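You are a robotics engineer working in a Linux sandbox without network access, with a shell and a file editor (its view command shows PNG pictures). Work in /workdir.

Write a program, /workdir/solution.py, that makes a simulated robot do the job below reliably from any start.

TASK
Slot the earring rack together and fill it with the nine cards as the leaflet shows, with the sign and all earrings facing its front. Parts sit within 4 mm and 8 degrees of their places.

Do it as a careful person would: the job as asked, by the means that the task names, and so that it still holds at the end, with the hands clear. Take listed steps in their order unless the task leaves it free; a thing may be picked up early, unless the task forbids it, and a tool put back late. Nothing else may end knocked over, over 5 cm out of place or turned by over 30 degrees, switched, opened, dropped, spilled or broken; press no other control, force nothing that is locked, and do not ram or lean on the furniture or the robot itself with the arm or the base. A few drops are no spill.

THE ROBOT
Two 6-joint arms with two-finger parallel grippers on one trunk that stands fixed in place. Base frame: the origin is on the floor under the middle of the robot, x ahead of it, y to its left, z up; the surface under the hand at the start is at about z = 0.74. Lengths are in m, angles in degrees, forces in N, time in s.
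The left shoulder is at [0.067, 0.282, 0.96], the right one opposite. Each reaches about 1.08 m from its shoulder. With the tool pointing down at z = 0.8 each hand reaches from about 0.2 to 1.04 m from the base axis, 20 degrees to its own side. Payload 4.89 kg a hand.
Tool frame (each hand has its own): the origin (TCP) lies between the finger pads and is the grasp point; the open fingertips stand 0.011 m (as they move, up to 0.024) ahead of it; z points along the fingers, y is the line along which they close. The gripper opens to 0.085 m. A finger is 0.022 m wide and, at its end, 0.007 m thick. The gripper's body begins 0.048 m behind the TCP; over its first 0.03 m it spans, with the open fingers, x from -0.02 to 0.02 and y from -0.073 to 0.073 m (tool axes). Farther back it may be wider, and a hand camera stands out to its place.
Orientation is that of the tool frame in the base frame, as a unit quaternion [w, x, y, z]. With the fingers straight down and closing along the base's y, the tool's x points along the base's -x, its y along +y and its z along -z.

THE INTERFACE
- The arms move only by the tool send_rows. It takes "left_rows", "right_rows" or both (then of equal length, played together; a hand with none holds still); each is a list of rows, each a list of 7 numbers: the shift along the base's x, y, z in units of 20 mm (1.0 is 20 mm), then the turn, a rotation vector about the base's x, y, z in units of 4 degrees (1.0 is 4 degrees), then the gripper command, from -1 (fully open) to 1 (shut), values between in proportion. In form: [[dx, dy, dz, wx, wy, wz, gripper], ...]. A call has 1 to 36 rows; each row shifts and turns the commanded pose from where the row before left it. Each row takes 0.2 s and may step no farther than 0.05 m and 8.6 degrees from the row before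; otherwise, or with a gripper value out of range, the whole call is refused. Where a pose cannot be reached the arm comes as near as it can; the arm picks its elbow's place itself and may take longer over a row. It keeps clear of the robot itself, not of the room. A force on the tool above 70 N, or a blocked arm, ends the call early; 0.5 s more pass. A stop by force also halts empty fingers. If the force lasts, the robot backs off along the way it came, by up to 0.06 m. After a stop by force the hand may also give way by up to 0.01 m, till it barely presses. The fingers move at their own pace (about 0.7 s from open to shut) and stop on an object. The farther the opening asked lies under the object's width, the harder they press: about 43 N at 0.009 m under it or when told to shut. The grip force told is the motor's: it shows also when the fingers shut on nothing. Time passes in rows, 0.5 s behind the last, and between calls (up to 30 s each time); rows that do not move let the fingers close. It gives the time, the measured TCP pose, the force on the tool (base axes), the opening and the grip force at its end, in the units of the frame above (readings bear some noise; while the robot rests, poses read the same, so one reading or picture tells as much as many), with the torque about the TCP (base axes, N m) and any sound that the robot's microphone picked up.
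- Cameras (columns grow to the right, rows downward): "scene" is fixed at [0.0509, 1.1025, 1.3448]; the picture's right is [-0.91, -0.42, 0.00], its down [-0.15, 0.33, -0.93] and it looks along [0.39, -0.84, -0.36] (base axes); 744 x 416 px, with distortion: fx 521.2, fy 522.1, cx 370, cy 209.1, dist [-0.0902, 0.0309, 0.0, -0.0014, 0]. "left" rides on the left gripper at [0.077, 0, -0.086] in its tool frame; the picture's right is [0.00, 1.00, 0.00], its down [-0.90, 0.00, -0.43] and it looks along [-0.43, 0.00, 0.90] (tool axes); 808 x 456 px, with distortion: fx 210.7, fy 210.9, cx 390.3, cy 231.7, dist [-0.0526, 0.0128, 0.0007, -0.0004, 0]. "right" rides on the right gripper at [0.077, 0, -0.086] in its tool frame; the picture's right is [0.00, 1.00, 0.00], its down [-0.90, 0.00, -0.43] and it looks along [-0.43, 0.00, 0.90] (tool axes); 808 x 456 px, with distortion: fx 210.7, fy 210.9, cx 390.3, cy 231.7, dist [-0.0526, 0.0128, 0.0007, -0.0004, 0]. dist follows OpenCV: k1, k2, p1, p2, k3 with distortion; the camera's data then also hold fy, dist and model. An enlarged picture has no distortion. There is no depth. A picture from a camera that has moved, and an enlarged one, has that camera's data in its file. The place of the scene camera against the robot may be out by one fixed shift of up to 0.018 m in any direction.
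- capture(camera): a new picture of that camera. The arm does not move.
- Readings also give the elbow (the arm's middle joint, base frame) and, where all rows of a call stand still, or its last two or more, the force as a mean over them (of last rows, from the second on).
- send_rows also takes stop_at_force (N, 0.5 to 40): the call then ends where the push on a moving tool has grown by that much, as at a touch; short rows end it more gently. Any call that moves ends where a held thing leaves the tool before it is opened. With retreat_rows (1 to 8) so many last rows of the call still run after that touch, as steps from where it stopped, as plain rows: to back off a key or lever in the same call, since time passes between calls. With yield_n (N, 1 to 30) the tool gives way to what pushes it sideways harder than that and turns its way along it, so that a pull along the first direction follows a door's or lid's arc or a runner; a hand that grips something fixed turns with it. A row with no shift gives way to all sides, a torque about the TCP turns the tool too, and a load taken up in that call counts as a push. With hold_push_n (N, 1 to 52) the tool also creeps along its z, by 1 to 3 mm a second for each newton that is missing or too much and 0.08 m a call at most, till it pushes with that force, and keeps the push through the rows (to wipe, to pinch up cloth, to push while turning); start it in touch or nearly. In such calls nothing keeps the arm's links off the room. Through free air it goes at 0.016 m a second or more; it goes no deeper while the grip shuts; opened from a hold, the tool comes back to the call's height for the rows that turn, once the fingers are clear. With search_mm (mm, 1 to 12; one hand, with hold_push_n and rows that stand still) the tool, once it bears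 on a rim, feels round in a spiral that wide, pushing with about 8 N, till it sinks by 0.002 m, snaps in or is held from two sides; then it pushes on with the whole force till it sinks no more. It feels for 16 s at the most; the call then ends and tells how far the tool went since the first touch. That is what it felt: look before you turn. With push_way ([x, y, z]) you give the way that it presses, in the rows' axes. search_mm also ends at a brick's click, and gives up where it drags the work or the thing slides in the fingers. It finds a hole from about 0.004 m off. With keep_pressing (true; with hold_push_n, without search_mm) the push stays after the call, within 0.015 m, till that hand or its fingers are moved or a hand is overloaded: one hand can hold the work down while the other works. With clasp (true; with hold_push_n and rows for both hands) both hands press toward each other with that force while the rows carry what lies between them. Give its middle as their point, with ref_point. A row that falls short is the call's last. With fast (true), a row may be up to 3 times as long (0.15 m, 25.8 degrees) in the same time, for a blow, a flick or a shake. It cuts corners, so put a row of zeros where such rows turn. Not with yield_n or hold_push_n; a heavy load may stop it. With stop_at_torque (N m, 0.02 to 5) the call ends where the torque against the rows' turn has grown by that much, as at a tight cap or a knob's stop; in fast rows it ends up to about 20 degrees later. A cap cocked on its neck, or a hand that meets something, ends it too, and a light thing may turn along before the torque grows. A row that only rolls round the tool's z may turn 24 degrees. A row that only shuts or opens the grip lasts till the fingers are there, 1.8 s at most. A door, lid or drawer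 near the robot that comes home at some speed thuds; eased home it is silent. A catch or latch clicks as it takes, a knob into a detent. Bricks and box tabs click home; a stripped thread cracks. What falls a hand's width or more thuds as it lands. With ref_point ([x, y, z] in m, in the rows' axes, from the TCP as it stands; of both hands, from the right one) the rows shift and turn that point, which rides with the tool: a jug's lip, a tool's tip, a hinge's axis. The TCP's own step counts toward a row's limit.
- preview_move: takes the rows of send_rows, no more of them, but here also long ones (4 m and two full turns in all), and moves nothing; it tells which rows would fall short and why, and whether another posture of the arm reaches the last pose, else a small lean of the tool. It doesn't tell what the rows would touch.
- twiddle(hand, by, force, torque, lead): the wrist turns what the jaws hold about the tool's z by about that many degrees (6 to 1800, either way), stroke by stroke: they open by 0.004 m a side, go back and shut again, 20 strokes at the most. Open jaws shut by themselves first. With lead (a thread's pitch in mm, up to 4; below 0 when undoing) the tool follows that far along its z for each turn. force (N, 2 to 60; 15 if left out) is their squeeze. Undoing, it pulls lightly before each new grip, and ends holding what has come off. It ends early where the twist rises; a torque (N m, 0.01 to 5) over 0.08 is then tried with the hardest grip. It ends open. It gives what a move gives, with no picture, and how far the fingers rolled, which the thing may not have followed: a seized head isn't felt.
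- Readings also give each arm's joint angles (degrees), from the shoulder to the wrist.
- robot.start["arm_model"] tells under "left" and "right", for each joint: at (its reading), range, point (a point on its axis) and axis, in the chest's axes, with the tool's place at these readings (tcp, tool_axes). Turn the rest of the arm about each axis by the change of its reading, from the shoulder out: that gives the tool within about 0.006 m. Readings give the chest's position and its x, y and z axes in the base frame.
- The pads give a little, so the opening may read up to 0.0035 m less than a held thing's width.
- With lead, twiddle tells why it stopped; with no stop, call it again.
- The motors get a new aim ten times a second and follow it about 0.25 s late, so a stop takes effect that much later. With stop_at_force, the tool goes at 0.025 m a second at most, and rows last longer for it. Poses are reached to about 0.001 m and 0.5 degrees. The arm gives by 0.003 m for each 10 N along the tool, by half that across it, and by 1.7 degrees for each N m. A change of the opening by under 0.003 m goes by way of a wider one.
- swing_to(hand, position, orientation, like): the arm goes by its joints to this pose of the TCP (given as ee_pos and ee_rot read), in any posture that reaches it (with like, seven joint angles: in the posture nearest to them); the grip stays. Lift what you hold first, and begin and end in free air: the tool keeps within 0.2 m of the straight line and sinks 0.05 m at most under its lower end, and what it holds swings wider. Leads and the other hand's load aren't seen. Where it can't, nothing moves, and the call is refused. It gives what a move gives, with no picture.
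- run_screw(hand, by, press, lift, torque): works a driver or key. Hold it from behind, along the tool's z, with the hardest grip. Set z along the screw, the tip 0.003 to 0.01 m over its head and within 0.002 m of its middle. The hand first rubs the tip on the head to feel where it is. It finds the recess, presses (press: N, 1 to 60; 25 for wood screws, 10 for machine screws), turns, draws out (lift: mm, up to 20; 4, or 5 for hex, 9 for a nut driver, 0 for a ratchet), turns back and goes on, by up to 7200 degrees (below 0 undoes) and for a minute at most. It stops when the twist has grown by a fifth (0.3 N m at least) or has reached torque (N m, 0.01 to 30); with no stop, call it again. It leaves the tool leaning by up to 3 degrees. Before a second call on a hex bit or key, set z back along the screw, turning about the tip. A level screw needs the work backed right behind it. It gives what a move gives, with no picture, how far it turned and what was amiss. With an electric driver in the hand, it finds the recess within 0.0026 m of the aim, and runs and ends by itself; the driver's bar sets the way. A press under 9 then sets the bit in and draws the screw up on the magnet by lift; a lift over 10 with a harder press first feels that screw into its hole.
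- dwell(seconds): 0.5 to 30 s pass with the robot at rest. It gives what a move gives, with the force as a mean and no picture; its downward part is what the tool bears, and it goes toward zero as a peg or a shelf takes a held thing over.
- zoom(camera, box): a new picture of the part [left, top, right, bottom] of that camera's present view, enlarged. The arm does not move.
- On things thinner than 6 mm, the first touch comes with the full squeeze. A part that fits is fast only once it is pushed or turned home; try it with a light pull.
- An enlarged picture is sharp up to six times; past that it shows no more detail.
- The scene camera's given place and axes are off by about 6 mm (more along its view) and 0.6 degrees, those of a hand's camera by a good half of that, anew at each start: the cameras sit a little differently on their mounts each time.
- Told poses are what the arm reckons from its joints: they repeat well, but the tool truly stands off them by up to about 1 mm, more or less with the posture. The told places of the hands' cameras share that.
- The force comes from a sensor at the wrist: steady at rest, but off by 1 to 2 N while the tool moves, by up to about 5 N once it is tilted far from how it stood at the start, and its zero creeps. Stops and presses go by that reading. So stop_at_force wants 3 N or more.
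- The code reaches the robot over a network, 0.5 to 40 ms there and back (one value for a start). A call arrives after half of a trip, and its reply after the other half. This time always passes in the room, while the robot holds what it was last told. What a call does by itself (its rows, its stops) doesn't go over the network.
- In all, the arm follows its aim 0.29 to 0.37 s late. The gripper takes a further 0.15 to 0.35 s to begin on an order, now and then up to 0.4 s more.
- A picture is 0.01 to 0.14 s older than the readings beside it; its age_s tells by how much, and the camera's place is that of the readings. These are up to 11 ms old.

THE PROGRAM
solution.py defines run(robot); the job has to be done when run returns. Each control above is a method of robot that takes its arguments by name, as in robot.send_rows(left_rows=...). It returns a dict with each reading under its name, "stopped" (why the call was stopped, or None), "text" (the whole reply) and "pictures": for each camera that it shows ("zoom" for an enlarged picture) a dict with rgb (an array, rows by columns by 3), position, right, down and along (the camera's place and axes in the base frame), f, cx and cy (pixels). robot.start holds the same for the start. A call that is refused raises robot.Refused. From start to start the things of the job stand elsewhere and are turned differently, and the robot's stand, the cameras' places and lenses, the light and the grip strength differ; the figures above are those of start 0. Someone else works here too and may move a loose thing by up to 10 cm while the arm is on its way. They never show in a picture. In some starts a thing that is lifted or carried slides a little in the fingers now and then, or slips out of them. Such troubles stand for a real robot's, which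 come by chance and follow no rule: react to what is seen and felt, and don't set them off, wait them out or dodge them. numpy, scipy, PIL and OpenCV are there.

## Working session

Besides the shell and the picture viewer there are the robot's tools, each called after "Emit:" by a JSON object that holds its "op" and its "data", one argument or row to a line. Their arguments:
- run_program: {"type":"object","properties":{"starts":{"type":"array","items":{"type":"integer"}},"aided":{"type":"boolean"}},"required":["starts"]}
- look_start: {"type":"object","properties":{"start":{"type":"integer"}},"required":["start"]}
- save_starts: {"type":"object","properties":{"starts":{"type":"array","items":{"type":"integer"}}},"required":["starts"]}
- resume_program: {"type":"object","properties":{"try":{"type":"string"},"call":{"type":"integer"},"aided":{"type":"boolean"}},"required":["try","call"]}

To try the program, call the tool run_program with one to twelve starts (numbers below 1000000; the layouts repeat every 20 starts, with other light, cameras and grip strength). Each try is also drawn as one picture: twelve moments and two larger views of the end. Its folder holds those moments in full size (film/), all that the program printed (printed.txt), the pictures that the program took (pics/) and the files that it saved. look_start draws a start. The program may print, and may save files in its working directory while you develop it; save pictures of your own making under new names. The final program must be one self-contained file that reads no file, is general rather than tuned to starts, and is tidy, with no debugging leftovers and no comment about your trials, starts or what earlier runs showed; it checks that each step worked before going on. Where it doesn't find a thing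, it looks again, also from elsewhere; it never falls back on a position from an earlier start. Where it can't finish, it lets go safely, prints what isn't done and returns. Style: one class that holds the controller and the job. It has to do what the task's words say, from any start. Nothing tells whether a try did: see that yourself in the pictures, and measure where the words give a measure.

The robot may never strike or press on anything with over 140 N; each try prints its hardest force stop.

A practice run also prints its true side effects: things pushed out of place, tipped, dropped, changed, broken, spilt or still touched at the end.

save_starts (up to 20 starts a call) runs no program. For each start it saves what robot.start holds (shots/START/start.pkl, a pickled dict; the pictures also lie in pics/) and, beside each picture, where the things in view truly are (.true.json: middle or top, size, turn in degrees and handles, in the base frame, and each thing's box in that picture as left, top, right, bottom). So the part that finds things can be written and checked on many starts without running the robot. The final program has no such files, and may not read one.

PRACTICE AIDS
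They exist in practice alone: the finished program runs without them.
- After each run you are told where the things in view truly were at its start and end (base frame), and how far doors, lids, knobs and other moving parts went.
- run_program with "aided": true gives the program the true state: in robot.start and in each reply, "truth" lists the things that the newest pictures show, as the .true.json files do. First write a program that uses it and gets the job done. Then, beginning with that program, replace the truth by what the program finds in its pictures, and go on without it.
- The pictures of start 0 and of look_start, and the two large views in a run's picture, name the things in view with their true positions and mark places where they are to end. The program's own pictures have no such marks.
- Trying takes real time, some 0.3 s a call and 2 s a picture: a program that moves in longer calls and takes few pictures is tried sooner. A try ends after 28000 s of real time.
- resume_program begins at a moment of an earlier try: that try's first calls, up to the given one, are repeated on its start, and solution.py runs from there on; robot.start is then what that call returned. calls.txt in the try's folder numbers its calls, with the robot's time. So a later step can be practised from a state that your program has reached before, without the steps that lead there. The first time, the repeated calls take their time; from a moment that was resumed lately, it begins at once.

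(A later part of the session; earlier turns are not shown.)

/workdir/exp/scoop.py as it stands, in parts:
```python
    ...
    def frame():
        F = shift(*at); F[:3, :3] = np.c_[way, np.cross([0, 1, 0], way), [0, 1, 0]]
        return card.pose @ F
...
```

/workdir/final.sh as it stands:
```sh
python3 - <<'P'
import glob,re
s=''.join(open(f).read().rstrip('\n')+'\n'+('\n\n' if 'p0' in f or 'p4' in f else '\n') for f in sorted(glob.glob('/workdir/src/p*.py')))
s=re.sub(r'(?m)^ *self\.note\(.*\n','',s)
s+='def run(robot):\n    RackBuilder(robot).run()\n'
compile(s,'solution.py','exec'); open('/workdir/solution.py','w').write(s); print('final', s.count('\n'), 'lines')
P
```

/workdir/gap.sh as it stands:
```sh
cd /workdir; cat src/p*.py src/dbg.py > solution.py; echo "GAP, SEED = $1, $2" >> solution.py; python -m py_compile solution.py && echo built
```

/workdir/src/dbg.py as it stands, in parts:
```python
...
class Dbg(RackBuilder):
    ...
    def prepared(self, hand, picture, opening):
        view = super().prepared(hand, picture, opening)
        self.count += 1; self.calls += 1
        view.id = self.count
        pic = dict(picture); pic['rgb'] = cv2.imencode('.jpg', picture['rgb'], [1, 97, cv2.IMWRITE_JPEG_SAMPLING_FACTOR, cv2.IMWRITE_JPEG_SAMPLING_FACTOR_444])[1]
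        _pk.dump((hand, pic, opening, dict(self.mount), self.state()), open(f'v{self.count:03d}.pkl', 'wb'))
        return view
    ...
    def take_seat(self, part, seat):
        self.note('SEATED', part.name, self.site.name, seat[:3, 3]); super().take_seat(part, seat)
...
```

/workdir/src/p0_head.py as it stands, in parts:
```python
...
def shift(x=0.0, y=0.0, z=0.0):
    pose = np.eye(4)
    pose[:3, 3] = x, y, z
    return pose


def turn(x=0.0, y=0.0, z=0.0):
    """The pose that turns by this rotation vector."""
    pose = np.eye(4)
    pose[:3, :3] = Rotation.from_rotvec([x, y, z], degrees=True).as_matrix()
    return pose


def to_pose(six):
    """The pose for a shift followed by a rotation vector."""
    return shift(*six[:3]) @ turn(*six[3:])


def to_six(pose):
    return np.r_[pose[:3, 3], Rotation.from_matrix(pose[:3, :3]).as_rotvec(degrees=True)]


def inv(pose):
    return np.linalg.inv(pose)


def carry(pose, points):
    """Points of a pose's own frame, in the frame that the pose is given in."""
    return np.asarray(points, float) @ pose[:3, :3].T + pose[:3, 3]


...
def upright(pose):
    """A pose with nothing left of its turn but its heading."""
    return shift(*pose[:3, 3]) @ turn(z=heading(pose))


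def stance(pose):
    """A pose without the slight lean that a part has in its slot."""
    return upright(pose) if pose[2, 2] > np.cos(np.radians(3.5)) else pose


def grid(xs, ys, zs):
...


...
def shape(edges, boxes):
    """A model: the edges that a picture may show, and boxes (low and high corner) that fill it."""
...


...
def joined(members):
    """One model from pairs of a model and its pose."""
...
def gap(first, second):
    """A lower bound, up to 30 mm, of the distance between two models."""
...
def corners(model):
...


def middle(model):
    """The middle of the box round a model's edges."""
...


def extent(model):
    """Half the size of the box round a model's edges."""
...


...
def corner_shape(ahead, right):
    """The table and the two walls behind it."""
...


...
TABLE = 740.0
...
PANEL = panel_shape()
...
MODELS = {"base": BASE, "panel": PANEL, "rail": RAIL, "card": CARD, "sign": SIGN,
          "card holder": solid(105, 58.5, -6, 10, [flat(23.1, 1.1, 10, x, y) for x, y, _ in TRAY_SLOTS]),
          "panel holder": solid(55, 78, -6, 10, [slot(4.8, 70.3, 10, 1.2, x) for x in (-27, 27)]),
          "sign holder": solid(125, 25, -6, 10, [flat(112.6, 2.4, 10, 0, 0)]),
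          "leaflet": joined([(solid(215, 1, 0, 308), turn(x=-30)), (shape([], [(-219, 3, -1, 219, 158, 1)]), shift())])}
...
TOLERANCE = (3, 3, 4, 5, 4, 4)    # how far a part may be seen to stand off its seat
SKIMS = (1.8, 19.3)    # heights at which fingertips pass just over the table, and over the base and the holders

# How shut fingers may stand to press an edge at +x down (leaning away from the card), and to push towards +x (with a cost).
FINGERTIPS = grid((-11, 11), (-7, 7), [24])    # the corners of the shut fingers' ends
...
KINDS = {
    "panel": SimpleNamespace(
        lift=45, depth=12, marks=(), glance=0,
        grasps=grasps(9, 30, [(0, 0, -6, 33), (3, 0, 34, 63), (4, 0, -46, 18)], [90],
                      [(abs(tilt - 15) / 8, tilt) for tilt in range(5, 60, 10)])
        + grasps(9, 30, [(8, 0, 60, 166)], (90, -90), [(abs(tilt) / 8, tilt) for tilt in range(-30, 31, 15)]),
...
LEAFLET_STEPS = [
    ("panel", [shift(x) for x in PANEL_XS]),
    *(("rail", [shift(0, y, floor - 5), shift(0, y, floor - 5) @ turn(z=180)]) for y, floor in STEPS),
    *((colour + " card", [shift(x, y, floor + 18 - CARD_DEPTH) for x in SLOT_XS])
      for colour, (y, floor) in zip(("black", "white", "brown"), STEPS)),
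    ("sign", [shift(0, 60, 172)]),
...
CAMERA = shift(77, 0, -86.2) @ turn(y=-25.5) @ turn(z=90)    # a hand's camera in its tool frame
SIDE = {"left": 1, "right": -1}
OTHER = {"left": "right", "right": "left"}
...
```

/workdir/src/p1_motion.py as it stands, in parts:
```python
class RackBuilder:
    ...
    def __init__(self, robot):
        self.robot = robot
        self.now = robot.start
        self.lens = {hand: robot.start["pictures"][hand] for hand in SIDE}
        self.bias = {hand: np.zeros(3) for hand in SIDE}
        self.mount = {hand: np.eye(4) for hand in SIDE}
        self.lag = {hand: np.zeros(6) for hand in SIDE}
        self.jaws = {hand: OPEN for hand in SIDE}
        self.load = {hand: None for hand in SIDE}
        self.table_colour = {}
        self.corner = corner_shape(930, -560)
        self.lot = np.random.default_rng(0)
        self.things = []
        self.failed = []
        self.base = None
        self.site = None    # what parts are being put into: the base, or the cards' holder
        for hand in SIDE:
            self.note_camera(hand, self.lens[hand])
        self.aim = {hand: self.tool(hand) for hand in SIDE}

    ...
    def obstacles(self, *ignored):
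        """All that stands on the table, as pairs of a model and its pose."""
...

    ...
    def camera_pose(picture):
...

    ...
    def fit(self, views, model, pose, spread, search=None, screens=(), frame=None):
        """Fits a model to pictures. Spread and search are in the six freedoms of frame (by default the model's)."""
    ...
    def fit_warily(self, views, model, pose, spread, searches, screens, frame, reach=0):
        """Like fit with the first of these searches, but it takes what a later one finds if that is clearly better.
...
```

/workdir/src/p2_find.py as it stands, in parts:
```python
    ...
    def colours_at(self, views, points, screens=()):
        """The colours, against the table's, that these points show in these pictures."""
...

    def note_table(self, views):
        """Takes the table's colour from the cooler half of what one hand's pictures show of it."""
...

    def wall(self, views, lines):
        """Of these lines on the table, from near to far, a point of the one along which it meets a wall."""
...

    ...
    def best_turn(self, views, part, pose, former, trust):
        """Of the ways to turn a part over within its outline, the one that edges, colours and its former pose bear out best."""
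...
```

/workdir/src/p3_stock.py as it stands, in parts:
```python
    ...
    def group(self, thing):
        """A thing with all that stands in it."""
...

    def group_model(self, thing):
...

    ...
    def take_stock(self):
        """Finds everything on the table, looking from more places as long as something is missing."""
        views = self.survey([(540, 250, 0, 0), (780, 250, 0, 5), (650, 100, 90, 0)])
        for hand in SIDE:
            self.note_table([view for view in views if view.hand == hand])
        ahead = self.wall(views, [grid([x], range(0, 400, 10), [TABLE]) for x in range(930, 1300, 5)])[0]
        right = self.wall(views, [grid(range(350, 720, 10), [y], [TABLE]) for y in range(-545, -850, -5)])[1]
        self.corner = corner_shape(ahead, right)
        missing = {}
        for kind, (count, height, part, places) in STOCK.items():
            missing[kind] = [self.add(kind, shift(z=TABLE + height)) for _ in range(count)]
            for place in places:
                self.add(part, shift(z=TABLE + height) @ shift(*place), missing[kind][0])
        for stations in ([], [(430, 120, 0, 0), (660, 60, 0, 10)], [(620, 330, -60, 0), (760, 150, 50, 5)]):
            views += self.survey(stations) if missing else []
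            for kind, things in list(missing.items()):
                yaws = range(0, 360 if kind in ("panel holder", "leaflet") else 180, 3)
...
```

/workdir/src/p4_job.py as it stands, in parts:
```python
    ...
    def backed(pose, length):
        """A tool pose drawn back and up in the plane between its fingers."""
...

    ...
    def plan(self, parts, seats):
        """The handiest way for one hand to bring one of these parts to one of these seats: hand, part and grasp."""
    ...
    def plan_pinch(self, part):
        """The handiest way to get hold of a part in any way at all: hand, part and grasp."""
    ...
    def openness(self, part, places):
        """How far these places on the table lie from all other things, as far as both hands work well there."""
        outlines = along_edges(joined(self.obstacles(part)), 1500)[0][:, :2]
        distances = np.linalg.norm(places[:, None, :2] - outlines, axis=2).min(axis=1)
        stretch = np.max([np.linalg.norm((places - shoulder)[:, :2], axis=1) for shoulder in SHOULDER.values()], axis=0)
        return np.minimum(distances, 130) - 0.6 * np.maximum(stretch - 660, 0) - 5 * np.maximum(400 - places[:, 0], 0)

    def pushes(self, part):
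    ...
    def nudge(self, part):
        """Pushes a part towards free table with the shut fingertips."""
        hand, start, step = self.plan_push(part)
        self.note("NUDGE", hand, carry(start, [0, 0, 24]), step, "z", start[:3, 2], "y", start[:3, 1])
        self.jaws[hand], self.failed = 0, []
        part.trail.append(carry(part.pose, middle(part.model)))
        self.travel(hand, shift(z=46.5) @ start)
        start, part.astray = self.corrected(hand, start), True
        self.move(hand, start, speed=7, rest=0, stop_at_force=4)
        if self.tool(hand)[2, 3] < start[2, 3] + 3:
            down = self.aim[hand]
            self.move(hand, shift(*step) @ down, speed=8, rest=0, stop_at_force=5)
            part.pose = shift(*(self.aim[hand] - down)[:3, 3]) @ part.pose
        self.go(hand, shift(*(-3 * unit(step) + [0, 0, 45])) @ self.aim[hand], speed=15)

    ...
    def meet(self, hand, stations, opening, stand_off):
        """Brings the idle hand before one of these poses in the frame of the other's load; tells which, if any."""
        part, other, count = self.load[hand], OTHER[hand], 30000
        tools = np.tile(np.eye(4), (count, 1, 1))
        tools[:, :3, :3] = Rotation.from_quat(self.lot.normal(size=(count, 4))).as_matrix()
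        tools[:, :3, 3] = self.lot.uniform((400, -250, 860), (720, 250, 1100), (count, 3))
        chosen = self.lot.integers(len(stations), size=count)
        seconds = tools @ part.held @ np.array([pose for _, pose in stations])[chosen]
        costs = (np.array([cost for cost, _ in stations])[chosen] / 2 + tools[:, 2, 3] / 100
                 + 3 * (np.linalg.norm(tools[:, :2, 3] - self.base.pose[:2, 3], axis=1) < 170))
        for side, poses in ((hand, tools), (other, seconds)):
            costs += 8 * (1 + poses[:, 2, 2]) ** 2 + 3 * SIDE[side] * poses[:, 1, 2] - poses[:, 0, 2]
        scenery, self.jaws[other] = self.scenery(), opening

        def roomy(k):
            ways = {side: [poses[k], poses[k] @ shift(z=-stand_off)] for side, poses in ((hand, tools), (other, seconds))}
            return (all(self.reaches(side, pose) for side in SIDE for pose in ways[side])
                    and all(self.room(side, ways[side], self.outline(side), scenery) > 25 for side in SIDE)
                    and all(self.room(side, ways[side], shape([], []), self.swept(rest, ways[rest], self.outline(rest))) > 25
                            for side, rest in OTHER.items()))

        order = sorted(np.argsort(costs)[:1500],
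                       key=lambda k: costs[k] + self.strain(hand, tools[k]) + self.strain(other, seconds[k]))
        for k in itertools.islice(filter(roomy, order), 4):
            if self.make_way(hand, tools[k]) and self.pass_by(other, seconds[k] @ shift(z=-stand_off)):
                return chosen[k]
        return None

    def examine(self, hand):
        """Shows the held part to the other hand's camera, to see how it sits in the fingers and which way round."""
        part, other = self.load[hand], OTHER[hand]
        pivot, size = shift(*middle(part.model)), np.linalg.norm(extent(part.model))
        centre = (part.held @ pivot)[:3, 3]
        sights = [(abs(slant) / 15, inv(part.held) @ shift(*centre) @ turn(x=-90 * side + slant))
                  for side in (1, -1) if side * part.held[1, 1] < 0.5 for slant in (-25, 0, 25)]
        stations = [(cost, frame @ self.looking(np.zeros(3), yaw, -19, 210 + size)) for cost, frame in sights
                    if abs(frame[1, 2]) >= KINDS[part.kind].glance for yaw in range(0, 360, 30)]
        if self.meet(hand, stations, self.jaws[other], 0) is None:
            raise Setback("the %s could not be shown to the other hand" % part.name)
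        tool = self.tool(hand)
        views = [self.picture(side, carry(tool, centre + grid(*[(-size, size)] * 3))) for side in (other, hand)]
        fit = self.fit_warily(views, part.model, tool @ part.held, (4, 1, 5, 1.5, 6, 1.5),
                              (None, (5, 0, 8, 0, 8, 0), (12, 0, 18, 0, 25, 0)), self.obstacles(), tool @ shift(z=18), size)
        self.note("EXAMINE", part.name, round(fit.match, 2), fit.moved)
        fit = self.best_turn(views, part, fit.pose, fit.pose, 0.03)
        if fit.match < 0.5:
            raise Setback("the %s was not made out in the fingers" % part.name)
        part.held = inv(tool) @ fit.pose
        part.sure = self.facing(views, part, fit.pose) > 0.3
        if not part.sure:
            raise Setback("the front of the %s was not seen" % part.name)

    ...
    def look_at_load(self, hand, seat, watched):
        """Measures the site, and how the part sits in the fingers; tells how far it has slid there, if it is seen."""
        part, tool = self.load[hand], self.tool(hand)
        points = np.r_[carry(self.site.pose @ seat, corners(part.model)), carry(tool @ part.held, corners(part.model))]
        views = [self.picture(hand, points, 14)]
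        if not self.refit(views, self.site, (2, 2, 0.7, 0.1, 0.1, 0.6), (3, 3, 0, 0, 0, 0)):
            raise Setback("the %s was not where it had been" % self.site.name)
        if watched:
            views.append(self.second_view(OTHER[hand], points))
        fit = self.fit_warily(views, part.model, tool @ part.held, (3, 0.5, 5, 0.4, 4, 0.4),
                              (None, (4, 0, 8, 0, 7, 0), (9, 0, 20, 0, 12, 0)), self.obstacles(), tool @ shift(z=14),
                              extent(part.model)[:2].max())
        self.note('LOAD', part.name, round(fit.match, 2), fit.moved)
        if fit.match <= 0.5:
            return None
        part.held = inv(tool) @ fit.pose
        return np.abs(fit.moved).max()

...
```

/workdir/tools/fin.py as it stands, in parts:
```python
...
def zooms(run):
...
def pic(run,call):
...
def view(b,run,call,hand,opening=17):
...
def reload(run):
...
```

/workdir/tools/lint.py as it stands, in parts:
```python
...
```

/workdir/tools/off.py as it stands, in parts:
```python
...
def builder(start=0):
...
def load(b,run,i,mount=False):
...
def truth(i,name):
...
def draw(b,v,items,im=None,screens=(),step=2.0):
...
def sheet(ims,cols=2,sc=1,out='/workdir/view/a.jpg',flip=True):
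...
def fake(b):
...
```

View /workdir/view/a.jpg

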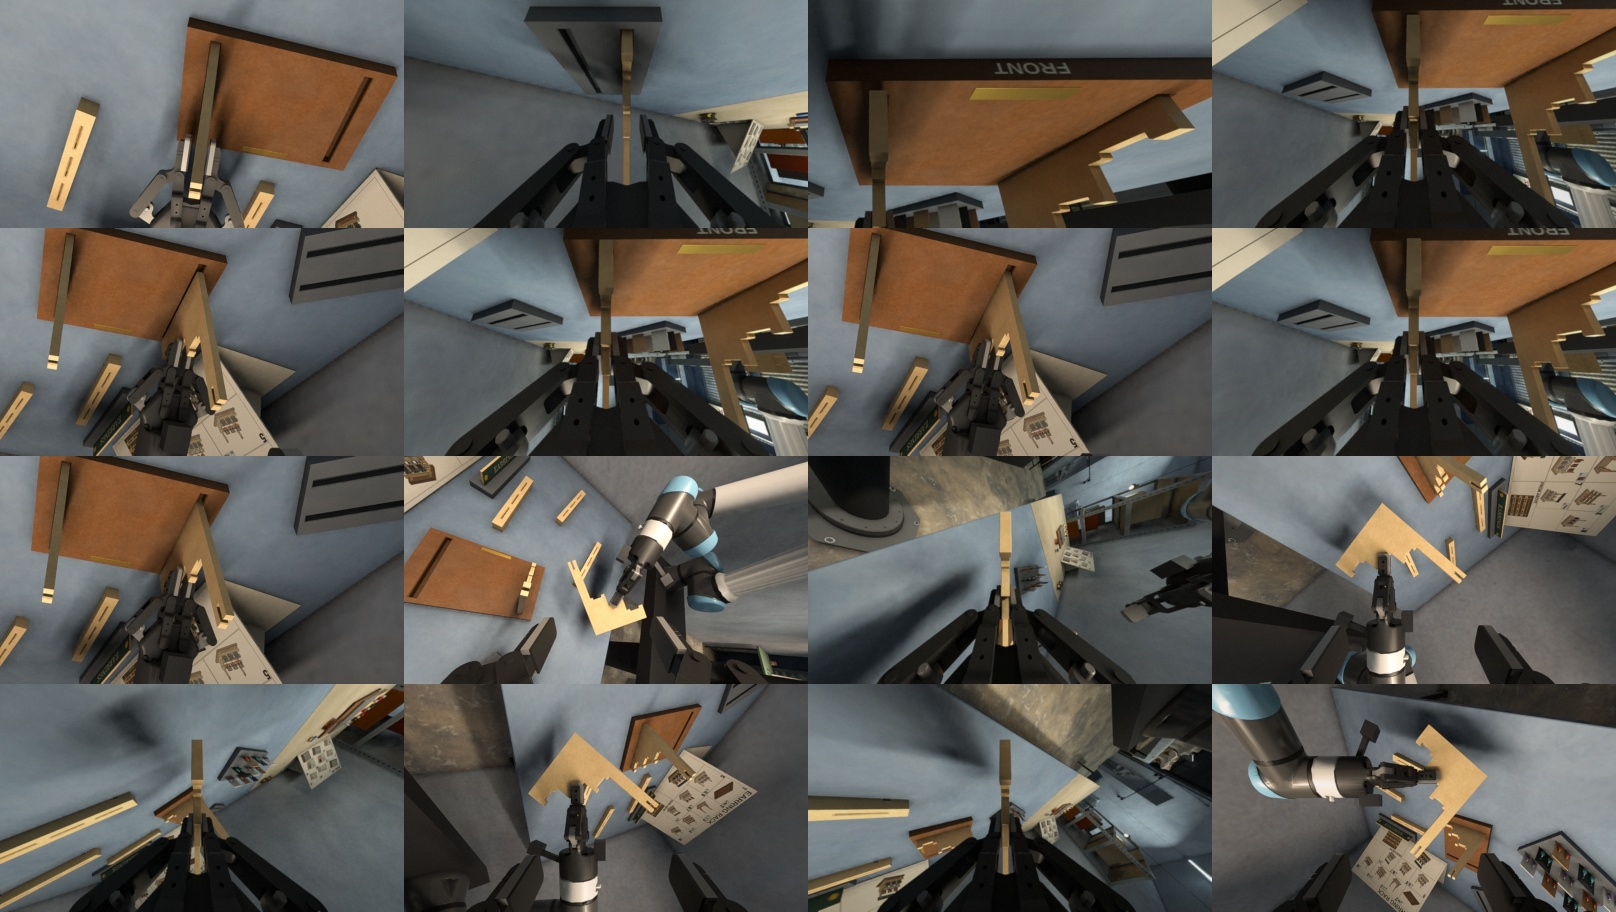

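```bash
cd /workdir && cat > /tmp/s2.py <<'E'
exec(open('/workdir/tools/fin.py').read())
run='038_start607'; b=reload(run); b.site=b.base
P=[t for t in b.things if t.kind=='panel']; holder=P[0].host
def tool(c): return b.camera_pose(pic(run,c))@inv(CAMERA)
print('holder',to_six(holder.pose)); T=truth(7,'panel'); print([to_six(t) for t in T],[to_six(p.pose) for p in P])
for c in (51,57,59,69,74,76,79,82): print(c,to_six(tool(c)), pic(run,c)['f'])
for p in P:
  for g in KINDS['panel'].grasps:
    d=to_six(inv(b.backed(stance(p.pose)@g.pose,45))@tool(69))
    if np.abs(d).max()<15: print('grasp',to_six(g.pose),(g.pose@shift(z=24))[:3,3],d, to_six(p.pose)); G=g; part=p
first=[p for p in P if p is not part][0]; b.take_seat(first,shift(-85))
v=view(b,run,69,'right',30)
im0=draw(b,v,[(b.group_model(holder),holder.pose)])
f=b.fit_warily([v],b.group_model(holder),holder.pose,(3, 3, 0.7, 0.1, 0.1, 1.5), [(5, 5, 0, 0, 0, 2)],b.obstacles(*b.group(holder)),upright(holder.pose),0)
print(f.match,f.moved,f.samples, to_six(f.pose))
im1=draw(b,v,[(b.group_model(holder),f.pose)])
def two(c,hand,c2):
    tools={hand:tool(c),OTHER[hand]:tool(c2)}
    return b.prepared(hand,pic(run,c),{'left':(tools['left'],19),'right':(tools['right'],9)})
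ims=[im0,im1]
for cr,cl in ((76,77),(99,98)):
    vr,vl=two(cr,'right',cl),two(cl,'left',cr)
    pose=tool(cr)@inv(G.pose)
    ims+= [draw(b,x,[(PANEL,pose)]) for x in (vr,vl)]
    t=tool(cr)
    for s in (None, (5, 0, 8, 0, 8, 0), (12, 0, 18, 0, 25, 0)):
        f=b.fit([vr,vl],PANEL,pose,(4, 1, 5, 1.5, 6, 1.5),s,b.obstacles(part),t@shift(z=18)); print(cr,s,f.match,f.moved,f.samples)
sheet(ims,2,0.9,flip=False)
E
python3 /tmp/s2.py
```

```text
holder [980.92 113.24 745.99   0.    -0.   -52.77]
[array([969., 136., 746.,   0.,   0., -53.]), array([1002.,   93.,  746.,    0.,    0.,  -53.])] [array([964.59, 134.73, 745.99,   0.  ,  -0.  , -52.77]), array([997.26,  91.74, 745.99,   0.  ,  -0.  , -52.77])]
51 [981.05  77.23 837.94 -40.35 119.88  21.2 ] 242.2
57 [ 652.27  -99.7   835.29 -103.5    87.     53.73] 336.1
59 [ 653.96  -98.5   816.48 -103.51   87.01   53.74] 265.7
69 [951.39 120.2  841.44 -44.1  129.04  17.66] 232.3
74 [ 819.84  -68.83  840.34 -110.56   92.57   45.56] 327.0
76 [ 819.83  -68.12  836.22 -110.43   92.64   46.09] 247.3
79 [ 819.64  -67.93  832.25 -110.91   92.72   45.65] 251.2
82 [ 819.42  -67.43  828.78 -110.91   92.7    45.66] 253.1
grasp [  -0.    -19.77   52.66 -107.28  107.28   33.83] [ 0. -6. 33.] [ 0.88 -3.59  2.08  0.1  -9.88 -0.52] [964.59 134.73 745.99   0.    -0.   -52.77]
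grasp [  -0.    -22.97   49.97 -100.84  100.84   41.77] [ 0. -6. 33.] [-2.94 -3.59  2.26  0.06  0.12 -0.53] [964.59 134.73 745.99   0.    -0.   -52.77]
grasp [ -0.   -25.66  46.77 -94.15  94.15  49.01] [ 0. -6. 33.] [-6.67 -3.59  3.1   0.01 10.12 -0.53] [964.59 134.73 745.99   0.    -0.   -52.77]
0.7203791469194313 [3.71 4.16 0.39 0.05 0.04 0.3 ] 211 [986.48 112.8  746.38   0.07   0.01 -52.47]
76 None 0.21904761904761905 [ 1.36  0.07 -0.36  1.05  0.24  0.37] 210
76 (5, 0, 8, 0, 8, 0) 0.28078817733990147 [-1.63  0.54 -7.7  -0.99 -7.11 -0.18] 203
76 (12, 0, 18, 0, 25, 0) 0.3761904761904762 [ 4.16  0.09 -6.01 -0.62 -9.58 -0.24] 210
99 None 0.18831168831168832 [-0.84  0.09  1.39  0.02 -0.19 -0.23] 154
99 (5, 0, 8, 0, 8, 0) 0.3006134969325153 [ 2.44  0.56 -9.03  0.54 -4.66 -0.71] 163
99 (12, 0, 18, 0, 25, 0) 0.1780821917808219 [-5.69  0.17  7.36  0.29 17.64 -0.76] 146
```

View /workdir/view/a.jpg

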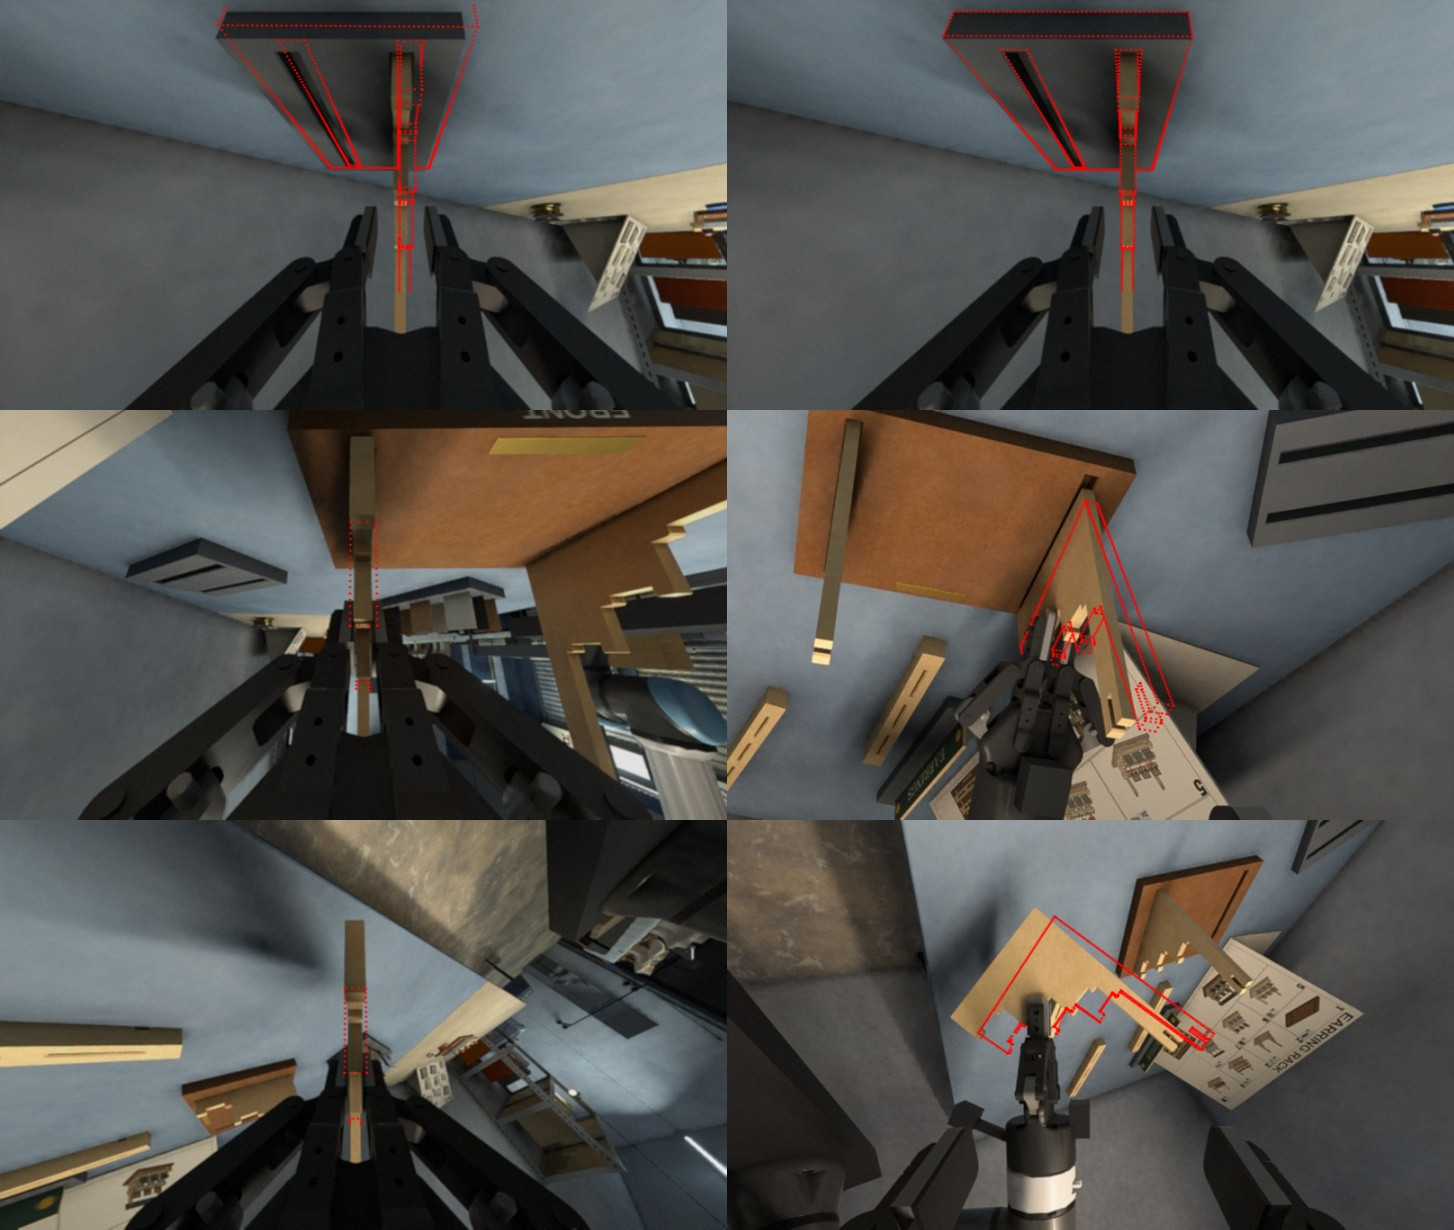

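```bash
cd /workdir && cat > /tmp/s3.py <<'E'
exec(open('/workdir/tools/fin.py').read())
run='038_start601'; b=reload(run); b.site=b.base; fake(b)
P=[t for t in b.things if t.kind=='panel']; R=[t for t in b.things if t.kind=='rail']
for p,s in zip(P,LEAFLET_STEPS[0][1]): b.take_seat(p,s)
b.take_seat(R[0],LEAFLET_STEPS[1][1][0]); b.take_seat(R[2],LEAFLET_STEPS[2][1][0])
r=R[1]; seats=LEAFLET_STEPS[3][1]
for dx in (0,3,-3):
  r.pose=shift(dx)@r.pose
  c=b.plan([r],seats); print(dx,c and (c[0],to_six(c[2].pose)), b.plan_pinch(r) is not None)
  r.pose=shift(-dx)@r.pose
Z=zooms(run)
ims=[cv2.imread(Z[c]) for c in (84,86,95,103,106,108,110,116,118,119,124,13)]
sheet(ims,4,0.5,flip=False)
E
python3 /tmp/s3.py
```

```text
0 ('right', array([   4.17,    0.  ,   30.64,   -0.  , -170.  ,   -0.  ])) True
3 ('right', array([   4.17,    0.  ,   30.64,   -0.  , -170.  ,   -0.  ])) True
-3 ('right', array([   4.17,    0.  ,   30.64,   -0.  , -170.  ,   -0.  ])) True
```

View /workdir/view/a.jpg

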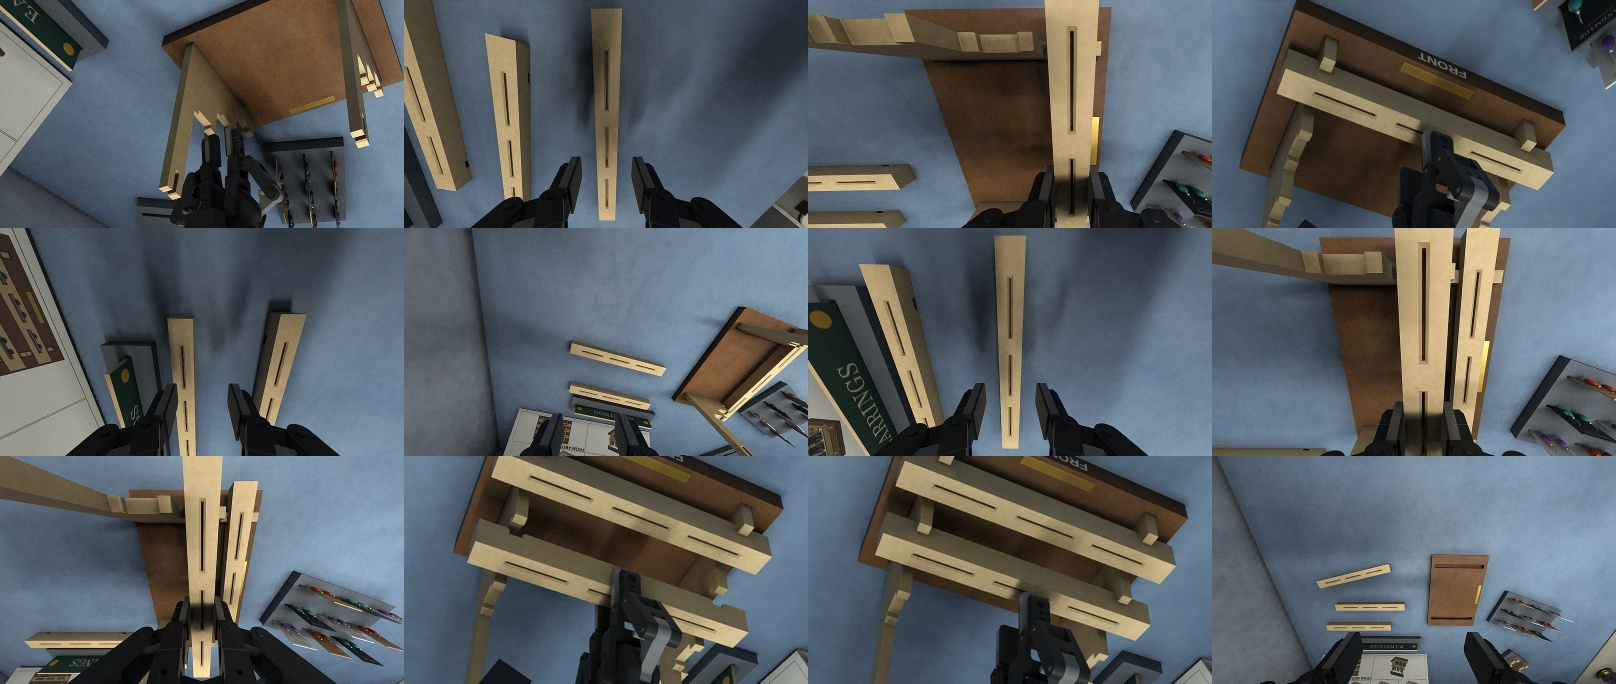

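```bash
cd /workdir && cat > /tmp/s4.py <<'E'
exec(open('/workdir/tools/fin.py').read())
run='038_start607'; b=reload(run); b.site=b.base
P=[t for t in b.things if t.kind=='panel']; holder=P[0].host
def tool(c): return b.camera_pose(pic(run,c))@inv(CAMERA)
part=P[0]; G=[g for g in KINDS['panel'].grasps if np.abs(to_six(inv(b.backed(stance(part.pose)@g.pose,45))@tool(69))).max()<5][0]
b.take_seat(P[1],shift(-85)); b.load['right']=part; part.held=inv(G.pose)
def two(c,hand,c2):
    tools={hand:tool(c),OTHER[hand]:tool(c2)}
    return b.prepared(hand,pic(run,c),{'left':(tools['left'],19),'right':(tools['right'],9)})
ims=[]
for cr,cl in ((76,77),(90,89),(99,98),(103,102)):
    vr,vl=two(cr,'right',cl),two(cl,'left',cr)
    t=tool(cr); pose=t@part.held; frame=t@shift(z=18); t0=time.time(); out=[]
    f=b.fit_warily([vl,vr],PANEL,pose,(4, 1, 5, 1.5, 6, 1.5),(None, (5, 0, 8, 0, 8, 0), (12, 0, 18, 0, 25, 0)),b.obstacles(),frame,122)
    print('old',f.match,f.moved,time.time()-t0)
    for x,z,a in grid((-24,0,24),(-24,0,24),(-24,-12,0,12,24)):
        s=frame@shift(x,0,z)@turn(y=a)
        f=b.fit([vl,vr],PANEL,s@inv(frame)@pose,(4, 1, 5, 1.5, 6, 1.5),(14,0,14,0,8,0),b.obstacles(),s)
        out.append((f.match,f.samples,(x,z,a),to_six(inv(frame)@f.pose@inv(pose)@frame),f))
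    out.sort(key=lambda o:-o[0]); print(cr,time.time()-t0)
    for o in out[:6]: print(o[:4])
    ims+=[draw(b,v,[(PANEL,out[0][4].pose)]) for v in (vr,vl)]
sheet(ims,4,0.5,flip=False)
E
python3 /tmp/s4.py
```

```text
old 0.391304347826087 [ 4.57 -0.05 -5.33 -0.13  0.65 -0.32] 1.4685845375061035
76 11.27343225479126
(np.float64(0.8473895582329317), 249, (np.float64(24.0), np.float64(24.0), np.float64(0.0)), array([23.86,  0.04, 13.49, -0.21,  0.78, -0.39]))
(np.float64(0.7710843373493976), 249, (np.float64(24.0), np.float64(24.0), np.float64(-12.0)), array([22.86,  0.23, 13.72, -0.8 , -0.21, -0.16]))
(np.float64(0.768), 250, (np.float64(24.0), np.float64(0.0), np.float64(0.0)), array([24.5 , -0.05, 13.71, -0.2 ,  0.64, -0.29]))
(np.float64(0.6904761904761905), 252, (np.float64(24.0), np.float64(0.0), np.float64(-12.0)), array([22.5 ,  0.26, 13.7 , -1.05, -0.69, -0.03]))
(np.float64(0.5662650602409639), 249, (np.float64(24.0), np.float64(24.0), np.float64(12.0)), array([24.44, -0.26, 12.79, -0.18,  3.4 , -0.04]))
(np.float64(0.5371900826446281), 242, (np.float64(24.0), np.float64(0.0), np.float64(12.0)), array([26.75, -0.27,  8.65,  0.27,  5.35,  0.09]))
old 0.375 [ 1.54  0.66 -9.68 -0.02  5.89 -0.39] 1.0367381572723389
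90 6.580409288406372
(np.float64(0.8580246913580247), 162, (np.float64(24.0), np.float64(24.0), np.float64(0.0)), array([24.44,  0.11, 10.13, -0.22,  5.52,  0.19]))
(np.float64(0.8518518518518519), 162, (np.float64(24.0), np.float64(0.0), np.float64(12.0)), array([24.47,  0.09, 10.05, -0.22,  5.56,  0.21]))
(np.float64(0.8518518518518519), 162, (np.float64(24.0), np.float64(24.0), np.float64(12.0)), array([24.44,  0.1 , 10.12, -0.23,  5.53,  0.2 ]))
(np.float64(0.845679012345679), 162, (np.float64(24.0), np.float64(0.0), np.float64(0.0)), array([24.46,  0.11, 10.07, -0.23,  5.55,  0.19]))
(np.float64(0.4690265486725664), 113, (np.float64(-24.0), np.float64(24.0), np.float64(0.0)), array([-22.89,   0.08,  20.1 ,  -0.8 ,   5.55,   0.38]))
(np.float64(0.46511627906976744), 172, (np.float64(24.0), np.float64(0.0), np.float64(-12.0)), array([26.18, -0.09,  2.39,  0.39, -8.21,  0.12]))
old 0.3128834355828221 [ 1.38  0.57 -9.    0.71  5.3  -0.7 ] 1.2053687572479248
99 8.39465594291687
(np.float64(0.8693467336683417), 199, (np.float64(24.0), np.float64(0.0), np.float64(0.0)), array([24.85,  0.17, 10.51, -0.63,  5.52,  0.04]))
(np.float64(0.8693467336683417), 199, (np.float64(24.0), np.float64(0.0), np.float64(12.0)), array([24.86,  0.17, 10.5 , -0.63,  5.53,  0.04]))
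(np.float64(0.8592964824120602), 199, (np.float64(24.0), np.float64(24.0), np.float64(12.0)), array([24.84,  0.15, 10.57, -0.58,  5.5 ,  0.04]))
(np.float64(0.8542713567839196), 199, (np.float64(24.0), np.float64(24.0), np.float64(0.0)), array([24.85,  0.15, 10.57, -0.58,  5.5 ,  0.04]))
(np.float64(0.4620253164556962), 158, (np.float64(-24.0), np.float64(24.0), np.float64(0.0)), array([-23.45,  -0.03,  22.16,  -0.08,   5.98,   0.05]))
(np.float64(0.46116504854368934), 206, (np.float64(24.0), np.float64(0.0), np.float64(-12.0)), array([22.87, -0.12,  8.87,  0.14, -0.21, -0.21]))
old 0.3605769230769231 [120.33  -0.27  -4.36  -0.4    1.73  -0.01] 1.6088802814483643
103 8.513905763626099
(np.float64(0.7846153846153846), 195, (np.float64(24.0), np.float64(24.0), np.float64(12.0)), array([25.02,  0.23, 10.37, -0.58,  5.62,  0.08]))
(np.float64(0.7794871794871795), 195, (np.float64(24.0), np.float64(0.0), np.float64(0.0)), array([25.03,  0.23, 10.34, -0.59,  5.63,  0.07]))
(np.float64(0.7794871794871795), 195, (np.float64(24.0), np.float64(0.0), np.float64(12.0)), array([25.03,  0.23, 10.34, -0.58,  5.63,  0.08]))
(np.float64(0.7743589743589744), 195, (np.float64(24.0), np.float64(24.0), np.float64(0.0)), array([25.02,  0.23, 10.38, -0.58,  5.62,  0.07]))
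(np.float64(0.5298013245033113), 151, (np.float64(-24.0), np.float64(24.0), np.float64(12.0)), array([-24.47,  -0.02,  22.75,   0.28,   2.58,  -0.28]))
(np.float64(0.5), 146, (np.float64(-24.0), np.float64(24.0), np.float64(0.0)), array([-23.73,   0.04,  22.85,   0.06,   3.58,  -0.17]))
```

```bash
cd /workdir && cat > /tmp/s5.py <<'E'
exec(open('/workdir/tools/fin.py').read())
for n in range(600,612):
    run=f'038_start{n}'; b=builder(n); Z=list(zooms(run))
    views=[view(b,run,c,'left' if k<3 else 'right',85) for k,c in enumerate(Z[:6])]
    for hand in SIDE: b.note_table([v for v in views if v.hand==hand])
    xs=np.arange(200,560,5); prof=[]
    for x in xs:
        c=b.colours_at(views,grid([x],range(-350,351,10),[TABLE]))
        prof.append(np.median(c,axis=0) if len(c)>5 else [np.nan]*3)
    prof=np.array(prof); d=np.nan_to_num(np.linalg.norm((prof[2:]-prof[:-2])*[1,2,0.5],axis=1))
    ahead = b.wall(views, [grid([x], range(0, 400, 10), [TABLE]) for x in range(930, 1300, 5)])[0]
    mx=min([carry(p,corners(MODELS[k]))[:,0].min() for k in ('base','rail','card','sign','panel') for p in truth(n,{'card':'earring card','base':'rack base'}.get(k,k))])
    print(n,'edge',xs[1+d.argmax()],round(d.max(),2),'first seen',xs[np.isfinite(prof[:,0])][0],'wall',ahead,'minx',round(mx))
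E
python3 /tmp/s5.py
```

```text
600 edge 280 0.35 first seen 200 wall 1090.0 minx 367
601 edge 275 0.39 first seen 200 wall 1090.0 minx 490
602 edge 280 0.43 first seen 200 wall 1090.0 minx 363
603 edge 385 0.02 first seen 200 wall 990.0 minx 286
604 edge 500 0.12 first seen 200 wall 990.0 minx 332
605 edge 495 0.09 first seen 200 wall 990.0 minx 343
606 edge 230 0.33 first seen 200 wall 1045.0 minx 441
607 edge 330 0.34 first seen 200 wall 1145.0 minx 484
608 edge 285 0.3 first seen 200 wall 1085.0 minx 416
609 edge 275 0.38 first seen 200 wall 1090.0 minx 389
610 edge 415 0.49 first seen 200 wall 985.0 minx 312
611 edge 465 0.11 first seen 200 wall 975.0 minx 288
```

```bash
cd /workdir && cp -r src src_bak_038 && python3 - <<'E'
import re
def sub(f,a,b,n=1):
    s=open(f).read(); assert s.count(a)==n,(f,a,s.count(a)); open(f,'w').write(s.replace(a,b))
import glob
def find(a):
    fs=[f for f in glob.glob('src/p*.py') if a in open(f).read()]; assert len(fs)==1,(a,fs); return fs[0]
def rep(a,b): sub(find(a),a,b)
rep("""        self.jaws[hand], self.failed = 0, []
""","""        self.jaws[hand], self.failed, part.origin = 0, [], part.origin or (part, shift())
""")
rep("""SKIMS = (1.8""","""TABLE_DEPTH = 800.0    # from its front edge to the wall behind it
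SKIMS = (1.8""")
rep("""        self.corner = corner_shape(930, -560)
""","""        self.corner = corner_shape(930, -560)
        self.table_edge = 330.0
""")
rep("""        self.corner = corner_shape(ahead, right)
""","""        self.corner, self.table_edge = corner_shape(ahead, right), ahead - TABLE_DEPTH
""")
rep('''"""How far these places on the table lie from all other things, as far as both hands work well there."""''',
    '''"""How far these places lie from all other things, as far as they are well on the table and handy for both arms."""''')
rep("""        return np.minimum(distances, 130) - 0.6 * np.maximum(stretch - 660, 0) - 5 * np.maximum(400 - places[:, 0], 0)
""","""        nearest = max(400, self.table_edge + 50 + np.linalg.norm(extent(part.model)))
        return np.minimum(distances, 130) - 0.6 * np.maximum(stretch - 660, 0) - 5 * np.maximum(nearest - places[:, 0], 0)
""")
rep("""                 + 3 * (np.linalg.norm(tools[:, :2, 3] - self.base.pose[:2, 3], axis=1) < 170))
""","""                 + 3 * (np.linalg.norm(tools[:, :2, 3] - self.base.pose[:2, 3], axis=1) < 170)
                 + 5 * ((tools @ part.held @ shift(*middle(part.model)))[:, 0, 3] < self.table_edge + 120))
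""")
rep("""        fit = self.best_turn(views, part, fit.pose, fit.pose, 0.03)
""","""        fit = self.fit_slid(views, hand, fit)
        fit = self.best_turn(views, part, fit.pose, fit.pose, 0.03)
""")
rep("""                              extent(part.model)[:2].max())
        if fit.match <= 0.5:
""","""                              extent(part.model)[:2].max())
        fit = self.fit_slid(views, hand, fit)
        if fit.match <= 0.5:
""")
rep("""    def examine(self, hand):
""",'''    def fit_slid(self, views, hand, fit):
        """This fit of a held part or, if it is poor, a clearly better one with the part slid far between the fingers."""
        part, tool, best = self.load[hand], self.tool(hand), fit
        for slide in SLIDES if fit.match < 0.62 else ():
            frame = tool @ shift(z=16) @ to_pose(slide)
            other = self.fit(views, part.model, frame @ shift(z=-16) @ part.held, (4, 0.5, 5, 0.6, 4, 0.6),
                             (13, 0, 13, 0, 7, 0), self.obstacles(), frame)
            other.moved += slide
            if (other.match > max(best.match, fit.match + 0.15, 0.62) and other.samples > 0.6 * fit.samples
                    and gap(joined([(part.model, inv(tool) @ other.pose)]), BETWEEN_PADS) < 0):
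                best = other
            if best.match > 0.8:
                break
        return best

    def examine(self, hand):
''')
rep("""# How shut fingers may stand""","""# The room between the finger pads, and how a part may have slid and turned there, the small moves first.
BETWEEN_PADS = shape([], [(-10, -3, -12, 10, 3, 23)])
SLIDES = sorted((np.array([x, 0, z, 0, angle, 0]) for x, z, angle in grid(range(-40, 41, 20), (0, 20), range(-33, 34, 11))),
                key=np.linalg.norm)

# How shut fingers may stand""")
E
cat >> /tmp/s4.py <<'E'
E
python3 - <<'E'
s=open('/tmp/s4.py').read()
i=s.index('    for x,z,a in grid')
s=s[:i]+'''    b.tool=lambda h:t
    f=b.fit_slid([vl,vr],'right',f); print('new',f.match,f.moved,time.time()-t0)
    f=b.best_turn([vl,vr],part,f.pose,f.pose,0.03); print(f.match)
b.table_edge=345
places=grid(range(360, 761, 40), range(-320, 321, 40), [TABLE + 20]); print(places[np.argsort(-b.openness(part, places))[:60]][:,:2].T)
'''
open('/tmp/s6.py','w').write(s)
E
python3 /tmp/s6.py; grep -n "self.note(" src/p4_job.py | head -30
```

```text
old 0.391304347826087 [ 4.57 -0.05 -5.33 -0.13  0.65 -0.32] 2.1691036224365234
172:        self.note("TIPPED", fit.match, fit.moved)
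232:        self.note("NUDGE", hand, carry(start, [0, 0, 24]), step, "z", start[:3, 2], "y", start[:3, 1])
290:        self.note("EXAMINE", part.name, round(fit.match, 2), fit.moved)
321:        self.note("HANDOVER", other, round(fit.match, 2), fit.moved, "grasp", to_six(grasp.pose), "tools", tool[:3, 2:].T, self.tool(other)[:3, 2])
369:        self.note('LOAD', part.name, round(fit.match, 2), fit.moved)
407:                self.note("error", error)
416:                    self.note("pressed", self.offset(hand, seat))
456:        self.note('VERIFY', part.name, round(fit.match, 2), fit.moved)
522:                self.note("SETBACK", setback)Traceback (most recent call last):
  File "<stdin>", line 34, in <module>
  File "<stdin>", line 7, in rep
  File "<stdin>", line 6, in find
AssertionError: ('                              extent(part.model)[:2].max())\n        if fit.match <= 0.5:\n', [])
Traceback (most recent call last):
  File "/tmp/s6.py", line 17, in <module>
    f=b.fit_slid([vl,vr],'right',f); print('new',f.match,f.moved,time.time()-t0)
      ^^^^^^^^^^
AttributeError: 'RackBuilder' object has no attribute 'fit_slid'
```

```bash
cd /workdir && python3 - <<'E'
import glob
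def find(a):
    fs=[f for f in glob.glob('src/p*.py') if a in open(f).read()]; assert len(fs)==1,(a,fs); return fs[0]
def rep(a,b):
    f=find(a); s=open(f).read(); assert s.count(a)==1; open(f,'w').write(s.replace(a,b))
rep("""                              extent(part.model)[:2].max())
""","""                              extent(part.model)[:2].max())
        fit = self.fit_slid(views, hand, fit)
""")
rep("""    def examine(self, hand):
""",'''    def fit_slid(self, views, hand, fit):
        """This fit of a held part or, if it is poor, a clearly better one with the part slid far between the fingers."""
        part, tool, best = self.load[hand], self.tool(hand), fit
        for slide in SLIDES if fit.match < 0.62 else ():
            frame = tool @ shift(z=16) @ to_pose(slide)
            other = self.fit(views, part.model, frame @ shift(z=-16) @ part.held, (4, 0.5, 5, 0.6, 4, 0.6),
                             (13, 0, 13, 0, 7, 0), self.obstacles(), frame)
            other.moved += slide
            if (other.match > max(best.match, fit.match + 0.15, 0.62) and other.samples > 0.6 * fit.samples
                    and gap(joined([(part.model, inv(tool) @ other.pose)]), BETWEEN_PADS) < 0):
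                best = other
            if best.match > 0.8:
                break
        return best

    def examine(self, hand):
''')
rep("""# How shut fingers may stand""","""# The room between the finger pads, and how a part may have slid and turned there, the small moves first.
BETWEEN_PADS = shape([], [(-10, -3, -12, 10, 3, 23)])
SLIDES = sorted((np.array([x, 0, z, 0, angle, 0]) for x, z, angle in grid(range(-40, 41, 20), (0, 20), range(-33, 34, 11))),
                key=np.linalg.norm)

# How shut fingers may stand""")
E
diff -r src_bak_038 src | grep -c '^>' ; python3 /tmp/s6.py
```

```text
31
old 0.391304347826087 [ 4.57 -0.05 -5.33 -0.13  0.65 -0.32] 1.986814022064209
new 0.784 [25.15 -0.17 13.64 -0.12  0.63 -0.18] 17.566548585891724
    TURNS [0.29 0.34 0.26 0.76] [0.43 0.52 0.38 0.78]
0.776
old 0.375 [ 1.54  0.66 -9.68 -0.02  5.89 -0.39] 1.0679640769958496
new 0.845679012345679 [24.25  0.07 10.09 -0.09  5.53  0.15] 1.9783048629760742
    TURNS [0.21 0.14 0.29 0.85] [0.3  0.21 0.45 0.86]
0.8641975308641975
old 0.3128834355828221 [ 1.38  0.57 -9.    0.71  5.3  -0.7 ] 1.4198901653289795
new 0.8542713567839196 [24.67  0.03 10.56 -0.3   5.5   0.02] 2.3783891201019287
    TURNS [0.2  0.17 0.23 0.85] [0.28 0.26 0.31 0.86]
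0.865
old 0.3605769230769231 [120.33  -0.27  -4.36  -0.4    1.73  -0.01] 1.4247825145721436
new 0.7846153846153846 [24.83  0.13 10.36 -0.36  5.62  0.04] 13.207137823104858
    TURNS [0.18 0.14 0.22 0.77] [0.25 0.21 0.29 0.78]
0.7846153846153846
[[ 520.  520.  520.  520.  560.  560.  520.  560.  560.  600.  520.  560.  560.  520.  600.  640.  600.  520.  520.  520.  600.  600.  520.  720.  640.  520.  680.
   600.  680.  560.  680.  720.  600.  520.  760.  640.  560.  600.  680.  600.  640.  720.  720.  560.  600.  560.  680.  600.  640.  680.  760.  480.  720.  480.
   640.  520.  720.  760.  760.  600.]
 [ -40.   40.    0.  -80.   40.    0.   80.  -40.  -80.   40. -120.   80. -120.  120.    0.   40.  -40.  160.  200.  240.   80.  -80.  280.  -40.    0.  320.  -40.
  -120.   40. -160.    0.   80. -240. -160.  120.  -40.  120. -200.   80. -160. -240.  -80.    0. -200.  120.  160.  -80. -280.  -80. -240.  -40.    0.  120.  -40.
    80. -200.   40.   80.    0.  160.]]
```

```bash
cd /workdir && sed -i 's/            if best.match > 0.8:/            if best.match > 0.75:/' src/p4_job.py && sh final.sh && python3 tools/lint.py && awk 'length>130{print FILENAME": "FNR": "length}' solution.py; grep -n "0.75:" solution.py
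```

```text
final 1936 lines
unused: ['__init__']
no doc: ['shift', 'to_six', 'inv', 'unit', 'heading', 'grid', 'rectangle', 'solid', 'corners', 'run', '__init__', 'opening', 'go', 'set_jaws', 'travel', 'parking', 'park', 'camera_pose', 'group_model', 'shift_group', 'withdrawn', 'free_seats', 'at', 'attempt', 'base_at', 'residuals', 'roomy', 'distance']
long: 2
solution.py: 334: 134
solution.py: 1846: 131
1571:            if best.match > 0.75:
```

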